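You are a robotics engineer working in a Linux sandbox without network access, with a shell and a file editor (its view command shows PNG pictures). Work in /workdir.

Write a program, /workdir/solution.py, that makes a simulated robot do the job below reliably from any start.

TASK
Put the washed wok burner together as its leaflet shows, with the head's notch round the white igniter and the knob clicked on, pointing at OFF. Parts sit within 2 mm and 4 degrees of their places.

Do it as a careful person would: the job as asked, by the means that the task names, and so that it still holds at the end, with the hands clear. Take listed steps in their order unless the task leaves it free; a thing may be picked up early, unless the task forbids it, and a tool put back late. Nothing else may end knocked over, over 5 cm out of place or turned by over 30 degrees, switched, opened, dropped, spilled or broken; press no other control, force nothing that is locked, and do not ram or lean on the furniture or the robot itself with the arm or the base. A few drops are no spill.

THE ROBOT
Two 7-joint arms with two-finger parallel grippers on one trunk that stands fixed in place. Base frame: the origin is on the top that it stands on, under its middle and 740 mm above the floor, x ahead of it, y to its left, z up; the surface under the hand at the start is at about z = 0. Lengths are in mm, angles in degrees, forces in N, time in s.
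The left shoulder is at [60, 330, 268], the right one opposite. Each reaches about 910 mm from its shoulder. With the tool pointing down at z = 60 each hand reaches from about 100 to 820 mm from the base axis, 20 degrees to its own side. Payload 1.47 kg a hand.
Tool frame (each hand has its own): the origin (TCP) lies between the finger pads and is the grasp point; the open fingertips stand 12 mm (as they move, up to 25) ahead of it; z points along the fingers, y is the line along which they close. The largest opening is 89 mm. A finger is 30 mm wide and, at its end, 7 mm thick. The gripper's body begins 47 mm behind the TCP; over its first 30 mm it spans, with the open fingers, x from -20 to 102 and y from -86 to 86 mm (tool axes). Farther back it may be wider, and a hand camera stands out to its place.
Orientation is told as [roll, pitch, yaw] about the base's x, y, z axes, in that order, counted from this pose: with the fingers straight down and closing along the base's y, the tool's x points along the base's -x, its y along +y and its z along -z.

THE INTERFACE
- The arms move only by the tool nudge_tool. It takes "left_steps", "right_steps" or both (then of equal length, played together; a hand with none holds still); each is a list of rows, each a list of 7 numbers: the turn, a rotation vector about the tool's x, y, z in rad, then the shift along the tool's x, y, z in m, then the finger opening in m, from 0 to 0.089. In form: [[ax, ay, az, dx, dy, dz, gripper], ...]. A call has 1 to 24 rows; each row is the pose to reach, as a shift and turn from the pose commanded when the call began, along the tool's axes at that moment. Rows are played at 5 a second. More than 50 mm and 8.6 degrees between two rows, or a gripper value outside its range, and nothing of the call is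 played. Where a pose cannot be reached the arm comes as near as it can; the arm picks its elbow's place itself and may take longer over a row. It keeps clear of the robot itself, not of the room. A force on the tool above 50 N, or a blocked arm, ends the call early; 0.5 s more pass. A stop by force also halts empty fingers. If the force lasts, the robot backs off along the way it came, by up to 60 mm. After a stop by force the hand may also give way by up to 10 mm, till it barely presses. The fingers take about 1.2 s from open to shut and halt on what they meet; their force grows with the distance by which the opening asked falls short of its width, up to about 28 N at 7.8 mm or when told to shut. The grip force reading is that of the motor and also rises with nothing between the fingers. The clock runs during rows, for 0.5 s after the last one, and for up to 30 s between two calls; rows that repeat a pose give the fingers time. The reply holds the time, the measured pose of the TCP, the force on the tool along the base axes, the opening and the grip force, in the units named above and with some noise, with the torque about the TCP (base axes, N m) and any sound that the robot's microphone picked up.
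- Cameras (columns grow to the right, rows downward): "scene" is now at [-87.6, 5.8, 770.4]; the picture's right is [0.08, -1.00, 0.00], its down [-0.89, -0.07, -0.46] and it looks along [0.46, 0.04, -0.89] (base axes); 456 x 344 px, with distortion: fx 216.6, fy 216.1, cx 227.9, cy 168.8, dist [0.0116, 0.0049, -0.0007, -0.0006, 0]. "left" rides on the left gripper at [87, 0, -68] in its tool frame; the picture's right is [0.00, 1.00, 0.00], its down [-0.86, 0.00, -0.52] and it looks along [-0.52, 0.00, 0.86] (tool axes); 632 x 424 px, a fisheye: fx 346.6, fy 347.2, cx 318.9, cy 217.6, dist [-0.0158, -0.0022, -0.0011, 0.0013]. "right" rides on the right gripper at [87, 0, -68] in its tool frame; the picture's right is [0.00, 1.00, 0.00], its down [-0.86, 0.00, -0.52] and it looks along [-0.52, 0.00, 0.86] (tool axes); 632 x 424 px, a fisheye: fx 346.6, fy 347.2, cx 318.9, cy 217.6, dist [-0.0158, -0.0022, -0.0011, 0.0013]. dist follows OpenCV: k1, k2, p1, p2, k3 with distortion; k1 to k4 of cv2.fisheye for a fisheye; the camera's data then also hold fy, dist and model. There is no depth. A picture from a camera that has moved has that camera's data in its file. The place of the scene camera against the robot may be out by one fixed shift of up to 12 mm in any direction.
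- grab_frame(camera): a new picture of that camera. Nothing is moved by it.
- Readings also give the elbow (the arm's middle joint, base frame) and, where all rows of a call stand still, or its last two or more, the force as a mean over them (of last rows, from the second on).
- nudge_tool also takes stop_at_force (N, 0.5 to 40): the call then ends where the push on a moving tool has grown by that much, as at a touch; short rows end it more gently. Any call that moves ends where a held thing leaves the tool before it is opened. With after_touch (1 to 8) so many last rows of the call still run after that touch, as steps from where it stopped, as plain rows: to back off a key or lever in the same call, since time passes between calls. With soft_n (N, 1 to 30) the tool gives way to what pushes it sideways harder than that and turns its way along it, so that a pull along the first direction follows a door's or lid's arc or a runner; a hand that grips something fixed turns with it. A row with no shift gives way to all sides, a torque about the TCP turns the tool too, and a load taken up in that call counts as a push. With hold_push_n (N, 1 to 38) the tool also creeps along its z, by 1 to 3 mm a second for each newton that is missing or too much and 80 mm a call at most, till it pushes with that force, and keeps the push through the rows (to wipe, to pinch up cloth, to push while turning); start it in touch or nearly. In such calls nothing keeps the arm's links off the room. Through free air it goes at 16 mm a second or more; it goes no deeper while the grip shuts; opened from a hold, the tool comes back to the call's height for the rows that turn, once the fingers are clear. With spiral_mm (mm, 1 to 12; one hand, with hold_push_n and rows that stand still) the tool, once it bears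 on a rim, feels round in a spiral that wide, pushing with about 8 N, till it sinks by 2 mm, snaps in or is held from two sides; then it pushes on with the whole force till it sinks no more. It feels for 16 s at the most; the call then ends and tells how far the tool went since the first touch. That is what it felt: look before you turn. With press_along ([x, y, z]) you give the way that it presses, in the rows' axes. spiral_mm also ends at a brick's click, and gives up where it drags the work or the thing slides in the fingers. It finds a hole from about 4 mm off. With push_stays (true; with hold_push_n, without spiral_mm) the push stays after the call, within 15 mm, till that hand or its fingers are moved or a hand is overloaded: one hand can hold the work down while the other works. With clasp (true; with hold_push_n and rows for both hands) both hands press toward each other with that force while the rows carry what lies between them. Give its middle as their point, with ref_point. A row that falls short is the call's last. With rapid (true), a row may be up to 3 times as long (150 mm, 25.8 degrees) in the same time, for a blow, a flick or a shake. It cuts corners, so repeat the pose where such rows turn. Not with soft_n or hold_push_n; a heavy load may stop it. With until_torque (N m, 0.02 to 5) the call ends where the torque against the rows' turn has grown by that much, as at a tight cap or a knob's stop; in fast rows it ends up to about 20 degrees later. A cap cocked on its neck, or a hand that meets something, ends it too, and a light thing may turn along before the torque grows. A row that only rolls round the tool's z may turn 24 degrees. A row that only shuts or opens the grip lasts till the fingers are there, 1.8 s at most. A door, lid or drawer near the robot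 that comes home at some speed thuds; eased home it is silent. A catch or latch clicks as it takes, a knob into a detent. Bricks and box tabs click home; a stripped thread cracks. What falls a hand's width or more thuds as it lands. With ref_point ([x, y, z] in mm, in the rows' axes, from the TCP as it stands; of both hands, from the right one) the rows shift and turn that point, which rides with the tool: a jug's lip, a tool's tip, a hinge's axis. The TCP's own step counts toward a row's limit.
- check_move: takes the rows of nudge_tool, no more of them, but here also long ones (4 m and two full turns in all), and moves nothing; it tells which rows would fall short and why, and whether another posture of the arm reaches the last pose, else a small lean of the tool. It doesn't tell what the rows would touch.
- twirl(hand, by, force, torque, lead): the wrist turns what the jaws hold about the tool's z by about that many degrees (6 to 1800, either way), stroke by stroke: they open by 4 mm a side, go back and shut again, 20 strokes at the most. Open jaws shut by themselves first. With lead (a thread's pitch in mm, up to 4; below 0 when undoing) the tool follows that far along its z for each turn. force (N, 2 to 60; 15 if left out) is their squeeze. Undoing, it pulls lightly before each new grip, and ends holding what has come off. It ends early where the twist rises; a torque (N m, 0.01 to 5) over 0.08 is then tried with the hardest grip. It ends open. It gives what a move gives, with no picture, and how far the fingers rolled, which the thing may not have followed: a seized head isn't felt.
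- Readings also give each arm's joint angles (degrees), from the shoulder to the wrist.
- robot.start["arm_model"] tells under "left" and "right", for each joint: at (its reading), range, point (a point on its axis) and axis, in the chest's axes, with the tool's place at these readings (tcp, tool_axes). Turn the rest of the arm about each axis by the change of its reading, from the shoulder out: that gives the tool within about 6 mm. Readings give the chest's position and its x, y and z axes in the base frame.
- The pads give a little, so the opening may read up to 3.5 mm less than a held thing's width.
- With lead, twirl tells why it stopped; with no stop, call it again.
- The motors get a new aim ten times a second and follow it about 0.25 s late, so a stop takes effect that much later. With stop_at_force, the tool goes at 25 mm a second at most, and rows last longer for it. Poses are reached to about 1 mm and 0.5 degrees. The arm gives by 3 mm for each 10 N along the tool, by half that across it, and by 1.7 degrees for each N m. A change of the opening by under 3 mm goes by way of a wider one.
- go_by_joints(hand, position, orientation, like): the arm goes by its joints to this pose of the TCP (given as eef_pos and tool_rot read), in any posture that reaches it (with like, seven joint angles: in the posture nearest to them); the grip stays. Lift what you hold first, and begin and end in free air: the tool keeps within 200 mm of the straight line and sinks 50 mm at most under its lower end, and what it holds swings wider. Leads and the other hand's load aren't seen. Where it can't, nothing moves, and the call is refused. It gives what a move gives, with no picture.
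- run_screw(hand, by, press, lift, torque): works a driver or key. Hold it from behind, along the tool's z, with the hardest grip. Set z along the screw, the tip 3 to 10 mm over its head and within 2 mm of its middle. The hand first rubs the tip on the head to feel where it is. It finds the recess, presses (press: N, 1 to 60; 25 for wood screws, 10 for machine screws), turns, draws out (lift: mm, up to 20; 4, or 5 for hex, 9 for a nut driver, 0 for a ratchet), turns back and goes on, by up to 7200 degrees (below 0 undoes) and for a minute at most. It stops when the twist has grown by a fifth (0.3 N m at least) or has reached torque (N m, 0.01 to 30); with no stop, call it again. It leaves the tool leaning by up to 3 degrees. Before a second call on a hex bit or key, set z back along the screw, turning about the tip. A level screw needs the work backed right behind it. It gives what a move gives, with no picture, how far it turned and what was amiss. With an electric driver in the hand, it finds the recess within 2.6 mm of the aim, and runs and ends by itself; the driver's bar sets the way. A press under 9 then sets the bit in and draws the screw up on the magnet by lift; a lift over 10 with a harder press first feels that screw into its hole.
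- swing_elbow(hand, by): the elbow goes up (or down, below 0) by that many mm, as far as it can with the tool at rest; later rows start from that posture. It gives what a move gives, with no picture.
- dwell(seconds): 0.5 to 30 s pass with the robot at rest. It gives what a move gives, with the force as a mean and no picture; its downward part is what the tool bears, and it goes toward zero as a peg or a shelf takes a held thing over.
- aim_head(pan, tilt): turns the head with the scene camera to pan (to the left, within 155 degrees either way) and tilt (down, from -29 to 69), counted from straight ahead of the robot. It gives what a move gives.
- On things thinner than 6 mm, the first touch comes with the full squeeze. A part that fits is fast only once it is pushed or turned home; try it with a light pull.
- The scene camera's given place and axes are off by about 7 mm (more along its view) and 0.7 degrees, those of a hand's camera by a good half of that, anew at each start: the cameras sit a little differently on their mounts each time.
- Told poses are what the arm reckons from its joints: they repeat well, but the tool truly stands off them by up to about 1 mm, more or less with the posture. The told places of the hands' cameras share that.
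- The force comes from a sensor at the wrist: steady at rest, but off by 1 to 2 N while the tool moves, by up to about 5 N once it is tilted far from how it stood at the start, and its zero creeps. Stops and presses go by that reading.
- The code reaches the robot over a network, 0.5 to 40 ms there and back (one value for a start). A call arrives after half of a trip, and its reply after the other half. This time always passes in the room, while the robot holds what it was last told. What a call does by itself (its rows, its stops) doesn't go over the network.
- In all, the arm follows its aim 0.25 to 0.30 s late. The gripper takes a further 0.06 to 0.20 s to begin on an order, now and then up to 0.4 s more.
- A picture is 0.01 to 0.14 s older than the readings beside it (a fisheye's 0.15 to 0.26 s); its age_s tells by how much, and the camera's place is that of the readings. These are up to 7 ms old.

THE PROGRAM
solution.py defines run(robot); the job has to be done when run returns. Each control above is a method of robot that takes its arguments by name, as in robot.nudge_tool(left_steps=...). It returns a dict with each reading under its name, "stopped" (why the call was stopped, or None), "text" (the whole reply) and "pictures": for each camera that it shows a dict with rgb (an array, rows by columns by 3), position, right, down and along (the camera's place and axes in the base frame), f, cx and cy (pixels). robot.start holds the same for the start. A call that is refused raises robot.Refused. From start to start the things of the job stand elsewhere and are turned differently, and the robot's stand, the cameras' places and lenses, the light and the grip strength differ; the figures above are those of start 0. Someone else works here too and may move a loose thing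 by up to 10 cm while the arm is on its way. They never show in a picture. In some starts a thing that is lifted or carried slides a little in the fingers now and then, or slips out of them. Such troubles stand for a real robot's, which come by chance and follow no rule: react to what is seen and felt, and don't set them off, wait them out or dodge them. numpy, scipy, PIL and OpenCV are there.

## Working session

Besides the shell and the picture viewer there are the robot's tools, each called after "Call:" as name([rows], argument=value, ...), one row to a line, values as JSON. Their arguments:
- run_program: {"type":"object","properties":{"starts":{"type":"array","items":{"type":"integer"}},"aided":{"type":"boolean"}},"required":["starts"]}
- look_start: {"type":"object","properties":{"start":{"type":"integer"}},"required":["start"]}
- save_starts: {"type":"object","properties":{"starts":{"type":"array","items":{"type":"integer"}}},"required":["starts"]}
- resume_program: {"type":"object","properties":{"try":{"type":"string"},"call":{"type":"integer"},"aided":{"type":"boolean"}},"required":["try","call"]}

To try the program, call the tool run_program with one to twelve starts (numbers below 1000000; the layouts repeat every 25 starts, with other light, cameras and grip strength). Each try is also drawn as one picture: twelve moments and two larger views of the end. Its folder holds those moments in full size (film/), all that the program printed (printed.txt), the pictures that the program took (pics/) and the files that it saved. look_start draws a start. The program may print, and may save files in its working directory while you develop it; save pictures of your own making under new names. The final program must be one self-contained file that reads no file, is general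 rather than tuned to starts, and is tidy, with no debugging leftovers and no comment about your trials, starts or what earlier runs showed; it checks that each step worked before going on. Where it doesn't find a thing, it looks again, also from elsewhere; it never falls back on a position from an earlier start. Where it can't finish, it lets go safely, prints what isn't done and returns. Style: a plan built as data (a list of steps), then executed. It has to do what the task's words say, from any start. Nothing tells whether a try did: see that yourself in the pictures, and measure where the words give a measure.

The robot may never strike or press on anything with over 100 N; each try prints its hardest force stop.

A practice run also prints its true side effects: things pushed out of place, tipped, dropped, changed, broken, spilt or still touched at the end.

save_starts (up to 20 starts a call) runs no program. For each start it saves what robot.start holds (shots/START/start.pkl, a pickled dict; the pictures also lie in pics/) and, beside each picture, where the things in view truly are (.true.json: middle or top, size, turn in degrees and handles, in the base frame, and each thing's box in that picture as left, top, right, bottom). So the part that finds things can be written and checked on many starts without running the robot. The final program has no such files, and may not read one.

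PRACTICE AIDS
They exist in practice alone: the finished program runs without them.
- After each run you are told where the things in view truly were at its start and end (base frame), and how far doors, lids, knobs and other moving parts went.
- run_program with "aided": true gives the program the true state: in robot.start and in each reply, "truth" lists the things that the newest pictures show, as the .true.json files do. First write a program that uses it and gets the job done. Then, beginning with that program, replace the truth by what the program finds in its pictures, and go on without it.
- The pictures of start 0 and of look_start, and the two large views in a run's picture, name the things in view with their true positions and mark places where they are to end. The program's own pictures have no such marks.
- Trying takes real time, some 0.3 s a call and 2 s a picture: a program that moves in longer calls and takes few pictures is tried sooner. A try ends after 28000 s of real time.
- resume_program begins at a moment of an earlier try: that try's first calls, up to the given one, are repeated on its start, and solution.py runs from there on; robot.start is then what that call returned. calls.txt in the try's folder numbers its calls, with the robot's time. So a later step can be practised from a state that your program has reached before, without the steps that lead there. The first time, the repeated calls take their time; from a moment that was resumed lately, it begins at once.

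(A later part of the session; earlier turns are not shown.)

```bash
cd /workdir && cmp solution.py /tmp/final_a.py && cat > /tmp/judge.py <<'E'
import numpy as np,sys
N='pan head ring cover crown cap grate wok knob'.split()
def judge(text):
    offs={n:[] for n in N}
    for line in text.strip().split('\n'):
        f=line.split('|'); s,bx,by,yaw=map(float,f[0].split()); a=np.radians(yaw+90); R=np.array([[np.cos(a),-np.sin(a)],[np.sin(a),np.cos(a)]])
        out=[]
        for n,e in zip(N,f[1:]):
            v=list(map(float,e.split()))
            if not v: out.append(n+' hidden'); continue
            o=R.T@(np.array(v[:2])-(bx,by))-((17.7,0) if n!='knob' else (17.7-123.6,-60.1)); offs[n].append(o)
            t='' if len(v)<3 else '/%d°'%abs((v[2]-yaw+45)%90-45)
            out.append('%s %.1f%s'%(n,np.hypot(*o),t))
        print(int(s),' '.join(out))
    for n in N: print(n,'mean',np.mean(offs[n],0).round(2),'sd',np.std(offs[n],0).round(2))
judge(open(sys.argv[1]).read())
E
cat > /tmp/b28.txt <<'E'
20 346 24 -90|364 25|364 24 -91|364 24|364 25||364 25|363 25 -90|364 24 -180|241 -36 -89
21 277 93 -84|295 95|294 95 -84|295 95|295 95||295 95|294 95 6|294 96 -84|179 22 -83
22 340 -12 -90|357 -11|357 -11 -89|357 -11|358 -11||358 -12|357 -13 180|357 -12 0|234 -71 -89
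23 317 135 -93|335 134|335 134 -92|334 134|334 134|335 134|335 134|334 134 -3|334 135 -3|209 80 -93
24 350 -63 -91|367 -64|368 -64 -90|367 -64|368 -64|368 -63|368 -64|368 -64 -91|368 -63 -1|243 -122 -91
56 344 44 -88|362 44|362 45 -88|362 44|363 45|362 45|362 45|360 44 2|361 45 -88|241 -20 -86
58 304 31 -92|322 31|321 31 -91|321 31|322 31|322 31|322 30|321 30 -92|322 30 88|197 -25 -92
60 364 44 -88|382 45|382 44 -88|383 45|382 45|382 45|382 44|382 45 -88|382 45 -88|261 -20 -87
61 310 81 -92|328 80|328 81 -91|329 80|329 81|328 81|329 80|327 80 -92|327 81 -2|203 24 -91
62 331 90 -90|349 91|349 91 -91|349 91|349 91|350 90|349 90|349 90 -180|350 90 90|226 30 -90
63 356 50 -92|374 50|373 51 -92|373 51|374 50|374 50|374 50|373 50 -2|373 50 -2|248 -6 -92
68 337 139 -88|354 140|355 140 -88|356 140|356 139|356 140|356 140|355 140 -88|355 141 -88|234 75 -88
E
cat > /tmp/b27.txt <<'E'
76 343 94 -90|361 94|360 94 -89|361 95|361 95|361 94|361 95|360 94 90|360 95 0|238 33 -90
67 299 30 -90|316 30|317 29 -90|317 30|317 29|318 30|317 30|317 29 180|317 30 -91|193 -29 -90
82 277 -61 -91|294 -61|294 -61 -91|295 -61|295 -60|294 -61|294 -62|294 -61 89|294 -61 89|171 -120 -90
59 347 133 -89|365 134|365 134 -88|365 134|365 134|365 134|366 134|364 134 1|364 134 -89|243 72 -87
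64 318 -54 -94|336 -56|335 -55 -94|336 -55|336 -55||336 -56|336 -55 176|336 -55 177|209 -108 -92
65 328 126 -89|346 126|345 126 -90|346 126|346 126||346 126|345 127 -179|346 127 1|224 64 -90
66 315 126 -91|333 125|332 126 -90|332 126|332 125|333 126|332 127|333 126 89|332 126 89|209 67 -90
75 331 40 -90|349 40|350 40 -90|350 40|349 40||349 40|348 41 90|349 41 0|226 -20 -90
52 299 -4 -90|316 -4|316 -3 -91|316 -3|317 -3|317 -3|317 -3|316 -3 -90|317 -4 90|193 -63 -91
53 294 33 -86|311 34|311 34 -85|311 33|311 34|312 34|312 34|311 34 -86|312 35 -176|192 -33 -86
54 302 184 -87|319 185|319 185 -87|320 185|320 185||321 185|319 184 93|320 185 3|200 118 -87
55 345 92 -91|363 91|363 92 -91|363 92|363 92||363 92|362 92 89|363 92 179|238 35 -91
E
python3 /tmp/judge.py /tmp/b28.txt; cat /tmp/b27.txt /tmp/b28.txt > /tmp/b.txt; python3 /tmp/judge.py /tmp/b.txt | tail -9; ls runs/028_start22 runs/028_start22/film; cat runs/028_start2[123]/printed.txt
```

```text
20 pan 1.0 head 0.3/1° ring 0.3 cover 1.0 crown hidden cap 1.0 grate 1.2/0° wok 0.3/0° knob 0.9/1°
21 pan 0.4 head 0.6/0° ring 0.4 cover 0.4 crown hidden cap 0.4 grate 0.6/0° wok 1.3/0° knob 1.0/1°
22 pan 1.2 head 1.2/1° ring 1.2 cover 1.0 crown hidden cap 0.3 grate 1.2/0° wok 0.7/0° knob 1.1/1°
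23 pan 0.3 head 0.3/1° ring 0.7 cover 0.7 crown 0.3 cap 0.3 grate 0.7/0° wok 1.1/0° knob 1.0/0°
24 pan 1.0 head 0.8/1° ring 1.0 cover 0.8 crown 0.4 cap 0.8 grate 0.8/0° wok 0.4/0° knob 0.8/0°
56 pan 0.7 head 0.5/0° ring 0.7 cover 1.4 crown 0.5 cap 0.5 grate 1.8/0° wok 0.8/0° knob 0.8/2°
58 pan 0.7 head 0.9/1° ring 0.9 cover 0.7 crown 0.7 cap 0.5 grate 0.8/0° wok 0.5/0° knob 1.0/0°
60 pan 0.5 head 0.7/0° ring 1.4 cover 0.5 crown 0.5 cap 0.7 grate 0.5/0° wok 0.5/0° knob 0.8/1°
61 pan 0.5 head 0.7/1° ring 1.4 cover 1.4 crown 0.7 cap 1.4 grate 0.8/0° wok 0.9/0° knob 1.1/1°
62 pan 1.0 head 1.0/1° ring 1.0 cover 1.0 crown 1.3 cap 0.3 grate 0.3/0° wok 1.3/0° knob 0.9/0°
63 pan 0.7 head 1.8/0° ring 1.8 cover 0.7 crown 0.7 cap 0.7 grate 0.9/0° wok 0.9/0° knob 0.4/0°
68 pan 0.8 head 0.5/0° ring 1.4 cover 1.4 crown 1.4 cap 1.4 grate 0.5/0° wok 1.4/0° knob 0.8/0°
pan mean [0.07 0.28] sd [0.44 0.59]
head mean [-0.02  0.37] sd [0.47 0.64]
ring mean [0.15 0.27] sd [0.81 0.66]
cover mean [0.48 0.36] sd [0.55 0.57]
crown mean [0.53 0.36] sd [0.42 0.24]
cap mean [0.49 0.03] sd [0.38 0.48]
grate mean [-0.43 -0.05] sd [0.6  0.56]
wok mean [-0.09  0.45] sd [0.63 0.5 ]
knob mean [ 0.63 -0.07] sd [0.42 0.49]
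pan mean [-0.02  0.08] sd [0.48 0.55]
head mean [-0.15  0.24] sd [0.57 0.58]
ring mean [0.14 0.23] sd [0.7  0.62]
cover mean [0.31 0.28] sd [0.49 0.63]
crown mean [0.43 0.33] sd [0.49 0.32]
cap mean [0.4  0.11] sd [0.5  0.57]
grate mean [-0.44  0.08] sd [0.52 0.61]
wok mean [-0.06  0.45] sd [0.56 0.43]
knob mean [0.57 0.03] sd [0.47 0.76]
runs/028_start22:
calls.txt
film
film.png
pics
printed.txt
solution.py

runs/028_start22/film:
00_0s.png
01_22s.png
02_57s.png
03_80s.png
04_114s.png
05_142s.png
06_190s.png
07_237s.png
08_302s.png
09_377s.png
10_494s.png
11_598s.png
Trying again with the drip pan, as the fingers met something beside it.
Trying again with the black ring cover, as it slipped out of the fingers.
Trying again with the square grate, as it slipped out of the fingers.
```

View /workdir/runs/028_start22/film.png

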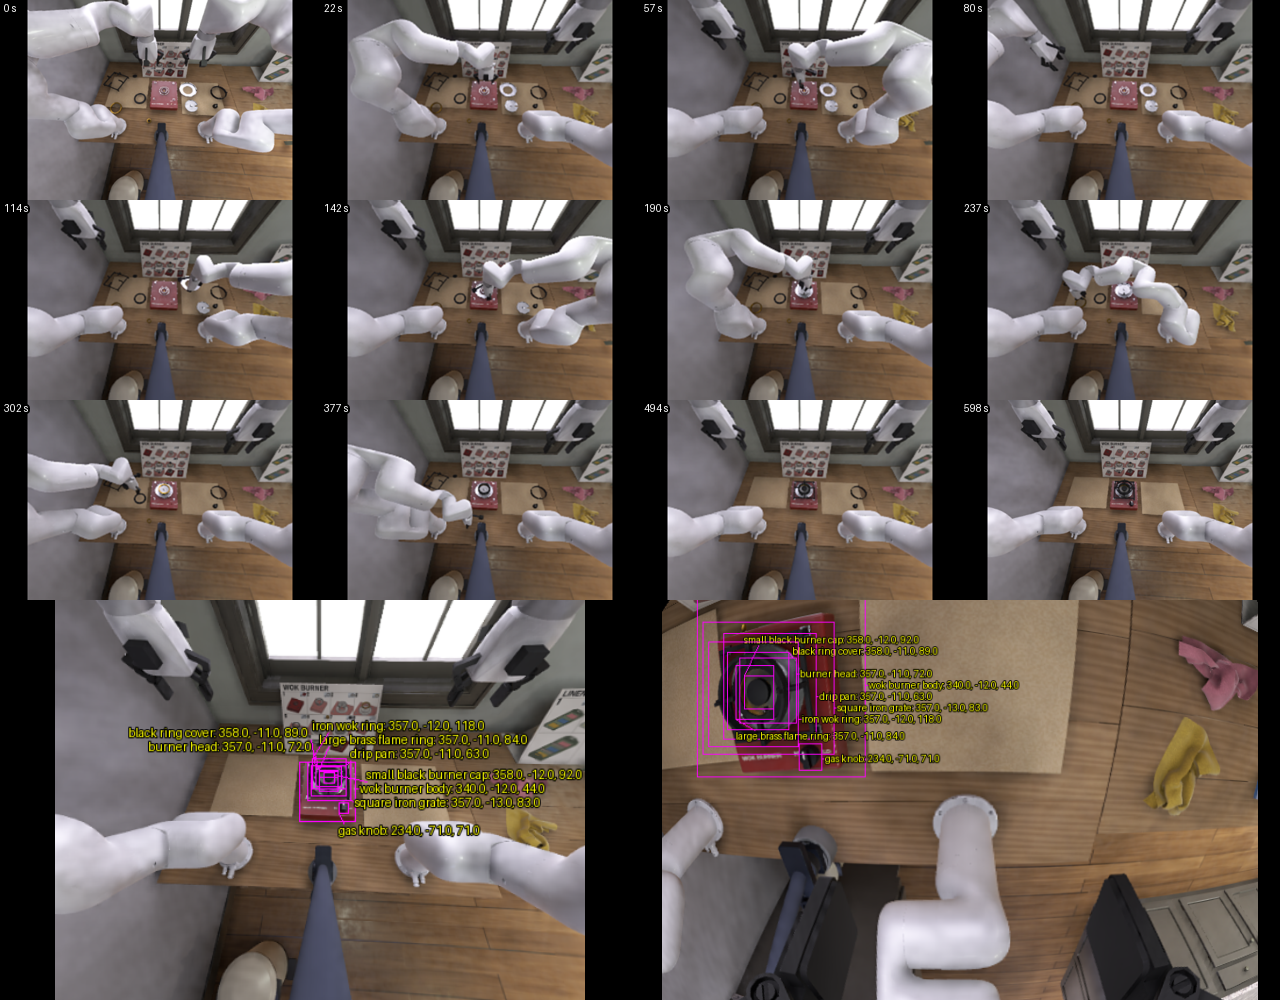

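```bash
cd /workdir && ls runs/028_start21/pics | tail -4; python3 - <<'E'
import cv2,glob,numpy as np
ims=[]
for s in (21,23,63):
    f=sorted(glob.glob(f'runs/028_start{s}/pics/*.png')); f=[x for x in f if 'scene' not in x]
    for p in (f[-1],):
        im=cv2.imread(p); im=(255*(im/255)**0.7).astype(np.uint8)[::-1,::-1].copy(); cv2.putText(im,p[9:],(5,18),0,0.6,(0,255,255),1); ims.append(im)
for s,k in ((21,0.42),(23,0.40),(63,0.35)):
    f=[x for x in sorted(glob.glob(f'runs/028_start{s}/pics/*.png')) if 'scene' not in x]; p=f[int(len(f)*k)]
    im=cv2.imread(p)[::-1,::-1].copy(); cv2.putText(im,p[9:],(5,18),0,0.6,(0,255,255),1); ims.append(im)
cv2.imwrite('/tmp/m.png',np.vstack([np.hstack(ims[:3]),np.hstack(ims[3:])]))
E
```

```text
387_left.json
387_left.png
392_left.json
392_left.png
```

View /tmp/m.png

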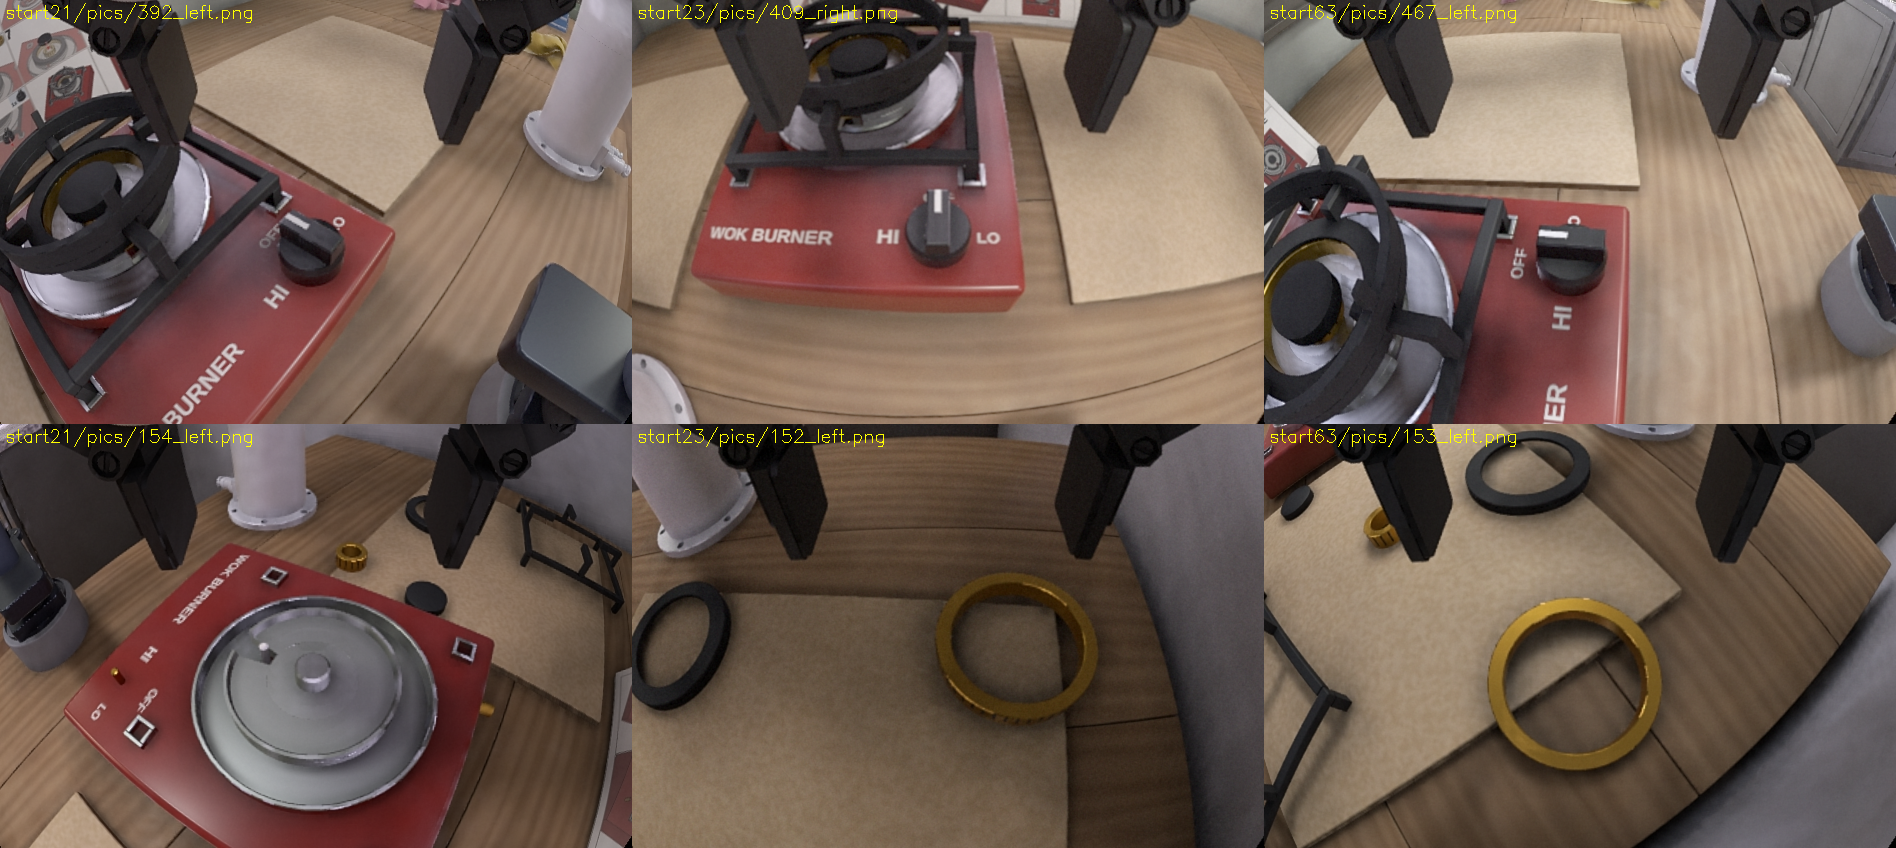

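Call:
run_program(starts=[101,92,107,84,89,90,91,100,69,45,47,49])

```text
start 101: the program ran to its end; ended at 682 s after 460 calls; force stops 0; side effects: none; picture: runs/029_start101/film.png
truly, at the start (base frame, mm): wok burner body middle [343.0, 94.0, 44.0], turned -90.0 degrees; drip pan middle [425.0, -137.0, 17.0], turned -88.0 degrees; burner head middle [259.0, -132.0, 26.0], turned 2.0 degrees; large brass flame ring middle [210.0, 532.0, 16.0], turned -19.0 degrees; black ring cover middle [175.0, 367.0, 11.0], turned 93.0 degrees; small brass flame crown middle [468.0, 364.0, 17.0], turned 165.0 degrees; small black burner cap middle [300.0, 312.0, 14.0], turned -7.0 degrees; square iron grate middle [504.0, 519.0, 32.0], turned 165.0 degrees; iron wok ring middle [452.0, -393.0, 24.0], turned -58.0 degrees; gas knob middle [263.0, -219.0, 23.0], turned -152.0 degrees; burner board middle [358.0, -228.0, 5.0], turned -88.0 degrees; grate board middle [367.0, 432.0, 5.0], turned -91.0 degrees; wok burner leaflet middle [642.0, 90.0, 133.0], turned -90.0 degrees
truly, at the end (base frame, mm): wok burner body middle [343.0, 94.0, 44.0], turned -90.0 degrees; drip pan middle [361.0, 95.0, 63.0], turned -117.0 degrees; burner head middle [360.0, 94.0, 72.0], turned -89.0 degrees; large brass flame ring middle [362.0, 94.0, 84.0], turned -33.0 degrees; black ring cover middle [361.0, 93.0, 89.0], turned 128.0 degrees; small brass flame crown middle [360.0, 94.0, 85.0], turned -126.0 degrees; small black burner cap middle [361.0, 93.0, 92.0], turned -19.0 degrees; square iron grate middle [361.0, 94.0, 83.0], turned 91.0 degrees; iron wok ring middle [360.0, 94.0, 118.0], turned 1.0 degrees; gas knob middle [238.0, 33.0, 71.0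], turned -90.0 degrees
Trying again with the black ring cover, as it slipped out of the fingers.
Trying again with the brass flame crown, as it slipped out of the fingers.
Trying again with the brass flame crown, as it slipped out of the fingers.
Trying again with the gas knob, as the fingers missed it.

start 92: the program ran to its end; ended at 556 s after 361 calls; force stops 0; side effects: none; picture: runs/029_start92/film.png
truly, at the start (base frame, mm): wok burner body middle [299.0, 30.0, 44.0], turned -90.0 degrees; drip pan middle [405.0, -211.0, 17.0], turned -90.0 degrees; burner head middle [223.0, -230.0, 26.0], turned 10.0 degrees; large brass flame ring middle [329.0, 368.0, 16.0], turned 40.0 degrees; black ring cover middle [181.0, 318.0, 11.0], turned 178.0 degrees; small brass flame crown middle [203.0, 180.0, 13.0], turned -177.0 degrees; small black burner cap middle [400.0, 203.0, 14.0], turned -137.0 degrees; square iron grate middle [526.0, 457.0, 32.0], turned -101.0 degrees; iron wok ring middle [491.0, -413.0, 24.0], turned -46.0 degrees; gas knob middle [288.0, -361.0, 23.0], turned 10.0 degrees; burner board middle [334.0, -298.0, 5.0], turned -90.0 degrees; wok burner leaflet middle [648.0, 57.0, 133.0], turned -90.0 degrees; grate board middle [372.0, 355.0, 5.0], turned -90.0 degrees
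truly, at the end (base frame, mm): wok burner body middle [299.0, 30.0, 44.0], turned -90.0 degrees; drip pan middle [317.0, 31.0, 63.0], turned -121.0 degrees; burner head middle [317.0, 30.0, 72.0], turned -89.0 degrees; large brass flame ring middle [317.0, 30.0, 84.0], turned 54.0 degrees; black ring cover middle [317.0, 29.0, 89.0], turned -125.0 degrees; small brass flame crown middle [317.0, 30.0, 85.0], turned 142.0 degrees; small black burner cap middle [318.0, 30.0, 92.0], turned -123.0 degrees; square iron grate middle [316.0, 29.0, 83.0], turned 179.0 degrees; iron wok ring middle [316.0, 30.0, 118.0], turned 90.0 degrees; gas knob middle [193.0, -29.0, 71.0], turned -90.0 degrees

start 107: the program ran to its end; ended at 569 s after 372 calls; force stops 0; side effects: none; picture: runs/029_start107/film.png
truly, at the start (base frame, mm): wok burner body middle [277.0, -61.0, 44.0], turned -91.0 degrees; drip pan middle [419.0, -317.0, 17.0], turned -99.0 degrees; burner head middle [226.0, -304.0, 26.0], turned 76.0 degrees; large brass flame ring middle [204.0, 387.0, 15.0], turned -31.0 degrees; black ring cover middle [178.0, 249.0, 12.0], turned 178.0 degrees; small brass flame crown middle [165.0, 93.0, 8.0], turned -172.0 degrees; small black burner cap middle [485.0, 185.0, 14.0], turned 130.0 degrees; square iron grate middle [452.0, 406.0, 32.0], turned 165.0 degrees; iron wok ring middle [477.0, -528.0, 24.0], turned 51.0 degrees; gas knob middle [281.0, -512.0, 23.0], turned 98.0 degrees; grate board middle [356.0, 250.0, 5.0], turned -89.0 degrees; burner board middle [335.0, -393.0, 5.0], turned -99.0 degrees; wok burner leaflet middle [642.0, -4.0, 133.0], turned -88.0 degrees
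truly, at the end (base frame, mm): wok burner body middle [277.0, -61.0, 44.0], turned -91.0 degrees; drip pan middle [294.0, -61.0, 63.0], turned -84.0 degrees; burner head middle [295.0, -61.0, 72.0], turned -90.0 degrees; large brass flame ring middle [295.0, -61.0, 84.0], turned -14.0 degrees; black ring cover middle [295.0, -61.0, 89.0], turned -166.0 degrees; small black burner cap middle [295.0, -61.0, 92.0], turned 39.0 degrees; square iron grate middle [294.0, -61.0, 83.0], turned 90.0 degrees; iron wok ring middle [294.0, -60.0, 118.0], turned 90.0 degrees; gas knob middle [171.0, -120.0, 71.0], turned -90.0 degrees

start 84: the program ran to its end; ended at 601 s after 400 calls; force stops 0; side effects: none; picture: runs/029_start84/film.png
truly, at the start (base frame, mm): wok burner body middle [347.0, 133.0, 44.0], turned -89.0 degrees; drip pan middle [415.0, -98.0, 17.0], turned -90.0 degrees; burner head middle [235.0, -120.0, 26.0], turned 66.0 degrees; large brass flame ring middle [208.0, 639.0, 15.0], turned -90.0 degrees; black ring cover middle [171.0, 475.0, 11.0], turned -141.0 degrees; small brass flame crown middle [438.0, 443.0, 17.0], turned -92.0 degrees; small black burner cap middle [250.0, 331.0, 14.0], turned 89.0 degrees; square iron grate middle [377.0, 595.0, 37.0], turned 103.0 degrees; iron wok ring middle [395.0, -337.0, 24.0], turned -112.0 degrees; gas knob middle [209.0, -307.0, 23.0], turned 37.0 degrees; wok burner leaflet middle [637.0, 51.0, 133.0], turned -91.0 degrees; burner board middle [345.0, -186.0, 5.0], turned -90.0 degrees; grate board middle [356.0, 502.0, 5.0], turned -89.0 degrees
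truly, at the end (base frame, mm): wok burner body middle [347.0, 133.0, 44.0], turned -89.0 degrees; drip pan middle [364.0, 134.0, 63.0], turned -104.0 degrees; burner head middle [365.0, 134.0, 72.0], turned -89.0 degrees; large brass flame ring middle [365.0, 134.0, 84.0], turned -150.0 degrees; black ring cover middle [365.0, 134.0, 89.0], turned 133.0 degrees; small black burner cap middle [366.0, 134.0, 92.0], turned -1.0 degrees; square iron grate middle [365.0, 134.0, 83.0], turned 1.0 degrees; iron wok ring middle [365.0, 134.0, 118.0], turned -89.0 degrees; gas knob middle [243.0, 72.0, 71.0], turned -87.0 degrees
Trying again with the brass flame crown, as it slipped out of the fingers.
Trying again with the black burner cap, as it slipped out of the fingers.

start 89: the program ran to its end; ended at 637 s after 414 calls; force stops 0; side effects: none; picture: runs/029_start89/film.png
truly, at the start (base frame, mm): wok burner body middle [318.0, -55.0, 44.0], turned -94.0 degrees; drip pan middle [399.0, -303.0, 17.0], turned -92.0 degrees; burner head middle [62.0, -142.0, 17.0], turned -89.0 degrees; large brass flame ring middle [157.0, 457.0, 7.0], turned 56.0 degrees; black ring cover middle [206.0, 225.0, 13.0], turned -115.0 degrees; small brass flame crown middle [207.0, 345.0, 15.0], turned 100.0 degrees; small black burner cap middle [492.0, 134.0, 14.0], turned -45.0 degrees; square iron grate middle [481.0, 344.0, 32.0], turned -133.0 degrees; iron wok ring middle [423.0, -558.0, 24.0], turned 73.0 degrees; gas knob middle [282.0, -411.0, 23.0], turned 89.0 degrees; burner board middle [327.0, -389.0, 5.0], turned -92.0 degrees; wok burner leaflet middle [646.0, -4.0, 133.0], turned -90.0 degrees; grate board middle [372.0, 255.0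, 5.0], turned -90.0 degrees
truly, at the end (base frame, mm): wok burner body middle [318.0, -55.0, 44.0], turned -94.0 degrees; drip pan middle [335.0, -56.0, 63.0], turned -64.0 degrees; burner head middle [335.0, -56.0, 72.0], turned -94.0 degrees; large brass flame ring middle [335.0, -56.0, 84.0], turned 98.0 degrees; black ring cover middle [336.0, -56.0, 89.0], turned 105.0 degrees; small black burner cap middle [336.0, -56.0, 92.0], turned -64.0 degrees; square iron grate middle [336.0, -56.0, 83.0], turned 176.0 degrees; iron wok ring middle [336.0, -56.0, 118.0], turned 87.0 degrees; gas knob middle [209.0, -108.0, 71.0], turned -94.0 degrees
Trying again with the burner head, as the fingers missed it.

start 90: the program ran to its end; ended at 547 s after 352 calls; force stops 0; side effects: none; picture: runs/029_start90/film.png
truly, at the start (base frame, mm): wok burner body middle [328.0, 126.0, 44.0], turned -89.0 degrees; drip pan middle [442.0, -87.0, 17.0], turned -90.0 degrees; burner head middle [289.0, -151.0, 26.0], turned -88.0 degrees; large brass flame ring middle [173.0, 627.0, 13.0], turned -169.0 degrees; black ring cover middle [156.0, 480.0, 12.0], turned 174.0 degrees; small brass flame crown middle [328.0, 436.0, 17.0], turned 89.0 degrees; small black burner cap middle [442.0, 397.0, 14.0], turned -78.0 degrees; square iron grate middle [448.0, 589.0, 32.0], turned -28.0 degrees; iron wok ring middle [438.0, -363.0, 22.0], turned -3.0 degrees; gas knob middle [154.0, -255.0, 14.0], turned 74.0 degrees; wok burner leaflet middle [644.0, 192.0, 133.0], turned -90.0 degrees; burner board middle [372.0, -175.0, 5.0], turned -90.0 degrees; grate board middle [338.0, 497.0, 5.0], turned -96.0 degrees
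truly, at the end (base frame, mm): wok burner body middle [328.0, 126.0, 44.0], turned -89.0 degrees; drip pan middle [346.0, 126.0, 63.0], turned -120.0 degrees; burner head middle [346.0, 125.0, 72.0], turned -90.0 degrees; large brass flame ring middle [346.0, 126.0, 84.0], turned 11.0 degrees; black ring cover middle [346.0, 126.0, 89.0], turned 87.0 degrees; small black burner cap middle [346.0, 126.0, 92.0], turned 177.0 degrees; square iron grate middle [346.0, 127.0, 83.0], turned -179.0 degrees; iron wok ring middle [346.0, 127.0, 118.0], turned 1.0 degrees; gas knob middle [224.0, 64.0, 71.0], turned -89.0 degrees

start 91: the program ran to its end; ended at 584 s after 389 calls; force stops 0; side effects: none; picture: runs/029_start91/film.png
truly, at the start (base frame, mm): wok burner body middle [315.0, 126.0, 44.0], turned -91.0 degrees; drip pan middle [416.0, -121.0, 17.0], turned -91.0 degrees; burner head middle [210.0, -182.0, 26.0], turned -90.0 degrees; large brass flame ring middle [160.0, 615.0, 12.0], turned 97.0 degrees; black ring cover middle [171.0, 478.0, 11.0], turned -164.0 degrees; small brass flame crown middle [205.0, 371.0, 17.0], turned -51.0 degrees; small black burner cap middle [417.0, 335.0, 14.0], turned -76.0 degrees; square iron grate middle [495.0, 603.0, 32.0], turned 64.0 degrees; iron wok ring middle [357.0, -332.0, 24.0], turned 85.0 degrees; gas knob middle [222.0, -276.0, 23.0], turned -67.0 degrees; wok burner leaflet middle [643.0, 128.0, 133.0], turned -89.0 degrees; burner board middle [345.0, -208.0, 5.0], turned -91.0 degrees; grate board middle [350.0, 502.0, 5.0], turned -90.0 degrees
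truly, at the end (base frame, mm): wok burner body middle [315.0, 126.0, 44.0], turned -91.0 degrees; drip pan middle [333.0, 125.0, 63.0], turned -121.0 degrees; burner head middle [333.0, 126.0, 72.0], turned -90.0 degrees; large brass flame ring middle [333.0, 125.0, 84.0], turned 20.0 degrees; black ring cover middle [332.0, 125.0, 89.0], turned 115.0 degrees; small brass flame crown middle [333.0, 126.0, 85.0], turned -7.0 degrees; small black burner cap middle [332.0, 125.0, 92.0], turned -77.0 degrees; square iron grate middle [332.0, 125.0, 83.0], turned 89.0 degrees; iron wok ring middle [332.0, 126.0, 118.0], turned 89.0 degrees; gas knob middle [209.0, 67.0, 71.0], turned -91.0 degrees

start 100: the program ran to its end; ended at 591 s after 397 calls; force stops 0; side effects: none; picture: runs/029_start100/film.png
truly, at the start (base frame, mm): wok burner body middle [331.0, 40.0, 44.0], turned -90.0 degrees; drip pan middle [442.0, -187.0, 17.0], turned -90.0 degrees; burner head middle [107.0, -115.0, 17.0], turned 74.0 degrees; large brass flame ring middle [232.0, 538.0, 12.0], turned 12.0 degrees; black ring cover middle [182.0, 285.0, 11.0], turned -1.0 degrees; small brass flame crown middle [237.0, 430.0, 17.0], turned -120.0 degrees; small black burner cap middle [470.0, 195.0, 14.0], turned 46.0 degrees; square iron grate middle [494.0, 457.0, 32.0], turned 137.0 degrees; iron wok ring middle [389.0, -439.0, 24.0], turned -31.0 degrees; gas knob middle [123.0, -220.0, 14.0], turned -26.0 degrees; burner board middle [372.0, -275.0, 5.0], turned -90.0 degrees; grate board middle [372.0, 355.0, 5.0], turned -90.0 degrees; wok burner leaflet middle [642.0, 40.0, 133.0], turned -90.0 degrees
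truly, at the end (base frame, mm): wok burner body middle [331.0, 40.0, 44.0], turned -90.0 degrees; drip pan middle [350.0, 41.0, 63.0], turned -125.0 degrees; burner head middle [349.0, 40.0, 72.0], turned -90.0 degrees; large brass flame ring middle [350.0, 40.0, 84.0], turned -1.0 degrees; black ring cover middle [349.0, 40.0, 89.0], turned 28.0 degrees; small brass flame crown middle [350.0, 40.0, 85.0], turned -180.0 degrees; small black burner cap middle [350.0, 40.0, 92.0], turned -14.0 degrees; square iron grate middle [349.0, 41.0, 83.0], turned 180.0 degrees; iron wok ring middle [349.0, 41.0, 118.0], turned 0.0 degrees; gas knob middle [226.0, -20.0, 71.0], turned -93.0 degrees
Trying again with the square grate, as it slipped out of the fingers.
Trying again with the gas knob, as the left arm finds no way.

start 69: the program ran to its end; ended at 577 s after 378 calls; force stops 0; side effects: none; picture: runs/029_start69/film.png
truly, at the start (base frame, mm): wok burner body middle [332.0, 140.0, 44.0], turned -90.0 degrees; drip pan middle [410.0, -131.0, 17.0], turned -96.0 degrees; burner head middle [210.0, -73.0, 26.0], turned 18.0 degrees; large brass flame ring middle [206.0, 596.0, 14.0], turned 86.0 degrees; black ring cover middle [260.0, 342.0, 14.0], turned 4.0 degrees; small brass flame crown middle [245.0, 484.0, 17.0], turned 33.0 degrees; small black burner cap middle [480.0, 357.0, 14.0], turned 4.0 degrees; square iron grate middle [457.0, 592.0, 32.0], turned -28.0 degrees; iron wok ring middle [479.0, -357.0, 22.0], turned -18.0 degrees; gas knob middle [240.0, -196.0, 23.0], turned 159.0 degrees; grate board middle [369.0, 455.0, 5.0], turned -91.0 degrees; burner board middle [331.0, -211.0, 5.0], turned -96.0 degrees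; wok burner leaflet middle [642.0, 140.0, 133.0], turned -90.0 degrees
truly, at the end (base frame, mm): wok burner body middle [331.0, 140.0, 44.0], turned -90.0 degrees; drip pan middle [349.0, 140.0, 63.0], turned -96.0 degrees; burner head middle [349.0, 140.0, 72.0], turned -89.0 degrees; large brass flame ring middle [349.0, 139.0, 84.0], turned 12.0 degrees; black ring cover middle [349.0, 139.0, 89.0], turned -71.0 degrees; small black burner cap middle [349.0, 139.0, 92.0], turned -57.0 degrees; square iron grate middle [349.0, 141.0, 83.0], turned -90.0 degrees; iron wok ring middle [349.0, 140.0, 118.0], turned 0.0 degrees; gas knob middle [226.0, 80.0, 71.0], turned -90.0 degrees
Trying again with the drip pan, as the fingers met something beside it.

start 45: the program ran to its end; ended at 538 s after 345 calls; force stops 0; side effects: none; picture: runs/029_start45/film.png
truly, at the start (base frame, mm): wok burner body middle [346.0, 24.0, 44.0], turned -90.0 degrees; drip pan middle [407.0, -233.0, 17.0], turned 121.0 degrees; burner head middle [199.0, -173.0, 22.0], turned 144.0 degrees; large brass flame ring middle [219.0, 507.0, 16.0], turned -176.0 degrees; black ring cover middle [220.0, 342.0, 14.0], turned -66.0 degrees; small brass flame crown middle [308.0, 234.0, 17.0], turned -94.0 degrees; small black burner cap middle [457.0, 291.0, 14.0], turned -41.0 degrees; square iron grate middle [475.0, 472.0, 32.0], turned 81.0 degrees; iron wok ring middle [418.0, -459.0, 23.0], turned 50.0 degrees; gas knob middle [229.0, -359.0, 23.0], turned -152.0 degrees; wok burner leaflet middle [642.0, 40.0, 133.0], turned -90.0 degrees; burner board middle [372.0, -275.0, 5.0], turned -90.0 degrees; grate board middle [356.0, 385.0,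 5.0], turned -94.0 degrees
truly, at the end (base frame, mm): wok burner body middle [346.0, 24.0, 44.0], turned -90.0 degrees; drip pan middle [363.0, 24.0, 63.0], turned 61.0 degrees; burner head middle [364.0, 24.0, 72.0], turned -90.0 degrees; large brass flame ring middle [364.0, 24.0, 84.0], turned 94.0 degrees; black ring cover middle [364.0, 24.0, 89.0], turned -95.0 degrees; small brass flame crown middle [364.0, 24.0, 85.0], turned -168.0 degrees; small black burner cap middle [365.0, 24.0, 92.0], turned -85.0 degrees; square iron grate middle [363.0, 24.0, 83.0], turned -90.0 degrees; iron wok ring middle [364.0, 25.0, 118.0], turned 90.0 degrees; gas knob middle [241.0, -36.0, 71.0], turned -89.0 degrees

start 47: the program ran to its end; ended at 614 s after 388 calls; force stops 0; side effects: none; picture: runs/029_start47/film.png
truly, at the start (base frame, mm): wok burner body middle [340.0, -11.0, 44.0], turned -90.0 degrees; drip pan middle [402.0, -224.0, 17.0], turned -91.0 degrees; burner head middle [239.0, -233.0, 26.0], turned -1.0 degrees; large brass flame ring middle [204.0, 376.0, 14.0], turned -96.0 degrees; black ring cover middle [299.0, 193.0, 14.0], turned 157.0 degrees; small brass flame crown middle [109.0, 98.0, 8.0], turned 40.0 degrees; small black burner cap middle [546.0, 277.0, 11.0], turned 19.0 degrees; square iron grate middle [471.0, 439.0, 32.0], turned -112.0 degrees; iron wok ring middle [381.0, -486.0, 24.0], turned -6.0 degrees; gas knob middle [249.0, -430.0, 23.0], turned 45.0 degrees; wok burner leaflet middle [642.0, -10.0, 133.0], turned -90.0 degrees; grate board middle [372.0, 305.0, 5.0], turned -90.0 degrees; burner board middle [332.0, -335.0, 5.0], turned -91.0 degrees
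truly, at the end (base frame, mm): wok burner body middle [340.0, -11.0, 44.0], turned -90.0 degrees; drip pan middle [357.0, -12.0, 63.0], turned -120.0 degrees; burner head middle [357.0, -12.0, 72.0], turned -90.0 degrees; large brass flame ring middle [358.0, -11.0, 84.0], turned -23.0 degrees; black ring cover middle [357.0, -12.0, 89.0], turned 124.0 degrees; small brass flame crown middle [358.0, -11.0, 85.0], turned 85.0 degrees; small black burner cap middle [358.0, -11.0, 92.0], turned 153.0 degrees; square iron grate middle [357.0, -11.0, 83.0], turned 180.0 degrees; iron wok ring middle [358.0, -10.0, 118.0], turned 0.0 degrees; gas knob middle [234.0, -71.0, 71.0], turned -90.0 degrees
Trying again with the brass flame ring, as it slipped out of the fingers.

start 49: the program ran to its end; ended at 576 s after 365 calls; force stops 0; side effects: none; picture: runs/029_start49/film.png
truly, at the start (base frame, mm): wok burner body middle [350.0, -63.0, 44.0], turned -91.0 degrees; drip pan middle [412.0, -318.0, 17.0], turned -176.0 degrees; burner head middle [205.0, -405.0, 26.0], turned -98.0 degrees; large brass flame ring middle [269.0, 463.0, 12.0], turned -12.0 degrees; black ring cover middle [295.0, 156.0, 14.0], turned -43.0 degrees; small brass flame crown middle [303.0, 317.0, 17.0], turned 163.0 degrees; small black burner cap middle [67.0, 131.0, 5.0], turned 11.0 degrees; square iron grate middle [468.0, 378.0, 32.0], turned -130.0 degrees; iron wok ring middle [492.0, -512.0, 24.0], turned -95.0 degrees; gas knob middle [268.0, -505.0, 23.0], turned 7.0 degrees; wok burner leaflet middle [645.0, -51.0, 133.0], turned -89.0 degrees; burner board middle [348.0, -424.0, 5.0], turned -89.0 degrees; grate board middle [372.0, 255.0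, 5.0], turned -90.0 degrees
truly, at the end (base frame, mm): wok burner body middle [350.0, -63.0, 44.0], turned -91.0 degrees; drip pan middle [367.0, -64.0, 63.0], turned -103.0 degrees; burner head middle [367.0, -63.0, 72.0], turned -90.0 degrees; large brass flame ring middle [367.0, -64.0, 84.0], turned -90.0 degrees; black ring cover middle [367.0, -64.0, 89.0], turned -30.0 degrees; small brass flame crown middle [368.0, -64.0, 85.0], turned 119.0 degrees; small black burner cap middle [367.0, -64.0, 92.0], turned 54.0 degrees; square iron grate middle [368.0, -63.0, 83.0], turned 179.0 degrees; iron wok ring middle [369.0, -64.0, 118.0], turned -1.0 degrees; gas knob middle [243.0, -122.0, 71.0], turned -91.0 degrees
Trying again with the gas knob, as it has tipped in the fingers.
```

```bash
cd /workdir && cmp solution.py /tmp/final_a.py && cmp solution.py runs/029_start49/solution.py && echo unchanged; cat > /tmp/b29.txt <<'E'
101 343 94 -90|361 95|360 94 -89|362 94|361 93|360 94|361 93|361 94 91|360 94 1|238 33 -90
92 299 30 -90|317 31|317 30 -89|317 30|317 29|317 30|318 30|316 29 179|316 30 90|193 -29 -90
107 277 -61 -91|294 -61|295 -61 -90|295 -61|295 -61||295 -61|294 -61 90|294 -60 90|171 -120 -90
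84 347 133 -89|364 134|365 134 -89|365 134|365 134||366 134|365 134 1|365 134 -89|243 72 -87
89 318 -55 -94|335 -56|335 -56 -94|335 -56|336 -56||336 -56|336 -56 176|336 -56 87|209 -108 -94
90 328 126 -89|346 126|346 125 -90|346 126|346 126||346 126|346 127 -179|346 127 1|224 64 -89
91 315 126 -91|333 125|333 126 -90|333 125|332 125|333 126|332 125|332 125 89|332 126 89|209 67 -91
100 331 40 -90|350 41|349 40 -90|350 40|349 40|350 40|350 40|349 41 180|349 41 0|226 -20 -93
69 331 140 -90|349 140|349 140 -89|349 139|349 139||349 139|349 141 -90|349 140 0|226 80 -90
45 346 24 -90|363 24|364 24 -90|364 24|364 24|364 24|365 24|363 24 -90|364 25 90|241 -36 -89
47 340 -11 -90|357 -12|357 -12 -90|358 -11|357 -12|358 -11|358 -11|357 -11 180|358 -10 0|234 -71 -90
49 350 -63 -91|367 -64|367 -63 -90|367 -64|367 -64|368 -64|367 -64|368 -63 179|369 -64 -1|243 -122 -91
E
python3 /tmp/judge.py /tmp/b29.txt | head -12; cat runs/028_*/printed.txt runs/029_*/printed.txt | sed 's/.*, as //' | sort | uniq -c; grep -l slipped runs/02[89]_*/printed.txt | wc -l; grep -l Trying runs/02[89]_*/printed.txt | wc -l
python3 - <<'E'
import cv2,glob,numpy as np
ims=[]
for s in (101,100,49):
    p=[x for x in sorted(glob.glob(f'runs/029_start{s}/pics/*.png')) if 'scene' not in x][-1]
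    im=cv2.imread(p); im=(255*(im/255)**0.7).astype(np.uint8)[::-1,::-1].copy(); cv2.putText(im,p[9:],(5,18),0,0.6,(0,255,255),1); ims.append(im)
cv2.imwrite('/tmp/m.png',np.hstack(ims))
E
```

```text
unchanged
101 pan 1.0 head 0.7/1° ring 1.3 cover 1.0 crown 0.7 cap 1.0 grate 0.3/1° wok 0.7/1° knob 1.3/0°
92 pan 1.0 head 0.3/1° ring 0.3 cover 1.0 crown 0.3 cap 1.3 grate 1.2/1° wok 0.7/0° knob 1.1/0°
107 pan 0.8 head 0.4/1° ring 0.4 cover 0.4 crown hidden cap 0.4 grate 0.8/1° wok 1.5/1° knob 1.2/1°
84 pan 1.0 head 0.8/0° ring 0.8 cover 0.8 crown hidden cap 1.5 grate 0.8/0° wok 0.8/0° knob 1.3/2°
89 pan 0.7 head 0.7/0° ring 0.7 cover 0.4 crown hidden cap 0.4 grate 0.4/0° wok 0.4/1° knob 0.9/0°
90 pan 0.4 head 1.3/1° ring 0.4 cover 0.4 crown hidden cap 0.4 grate 0.8/0° wok 0.8/0° knob 0.8/0°
91 pan 0.8 head 0.4/1° ring 0.8 cover 1.0 crown 0.4 cap 1.0 grate 1.0/0° wok 0.8/0° knob 1.2/0°
100 pan 1.6 head 0.3/0° ring 1.3 cover 0.3 crown 1.3 cap 1.3 grate 1.0/0° wok 1.0/0° knob 0.9/3°
69 pan 0.3 head 0.3/1° ring 1.0 cover 1.0 crown hidden cap 1.0 grate 1.0/0° wok 0.3/0° knob 0.9/0°
45 pan 0.7 head 0.3/0° ring 0.3 cover 0.3 crown 0.3 cap 1.3 grate 0.7/0° wok 1.0/0° knob 0.9/1°
47 pan 1.2 head 1.2/0° ring 0.3 cover 1.2 crown 0.3 cap 0.3 grate 0.7/0° wok 1.0/0° knob 0.1/0°
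49 pan 1.0 head 0.8/1° ring 1.0 cover 1.0 crown 0.8 cap 1.0 grate 0.4/0° wok 1.5/0° knob 0.8/0°
      1 it has tipped in the fingers.
     11 it slipped out of the fingers.
      2 the fingers met something beside it.
      2 the fingers missed it.
      1 the left arm finds no way.
8
12
```

View /tmp/m.png

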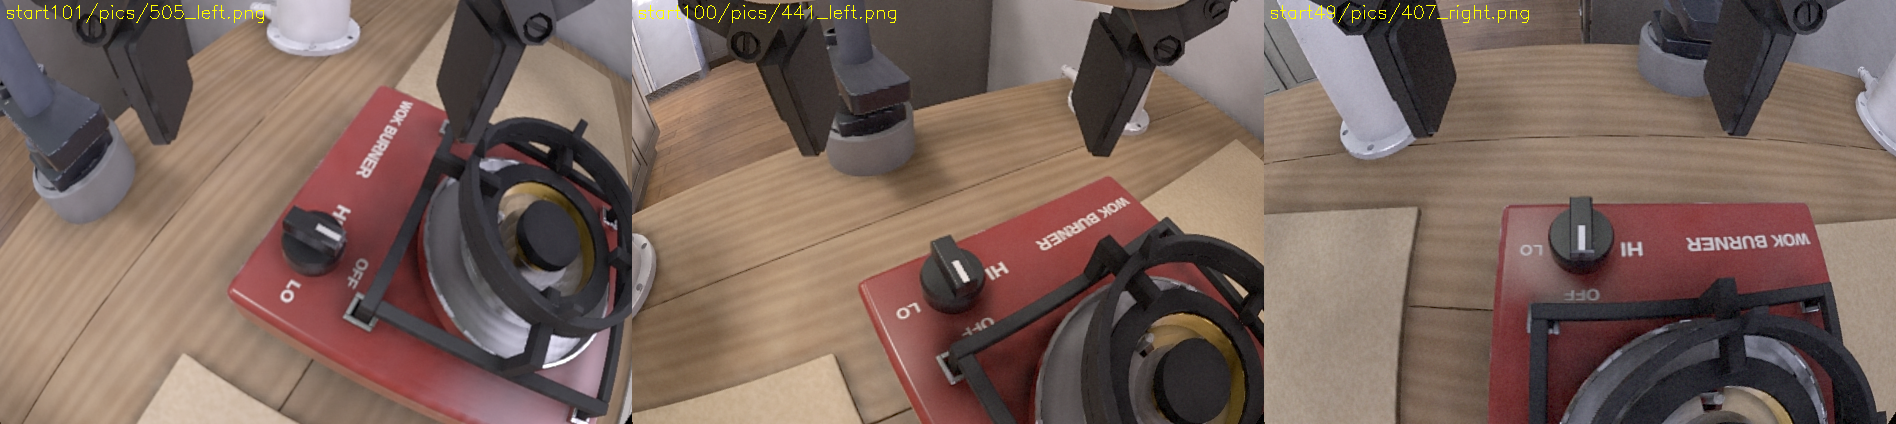

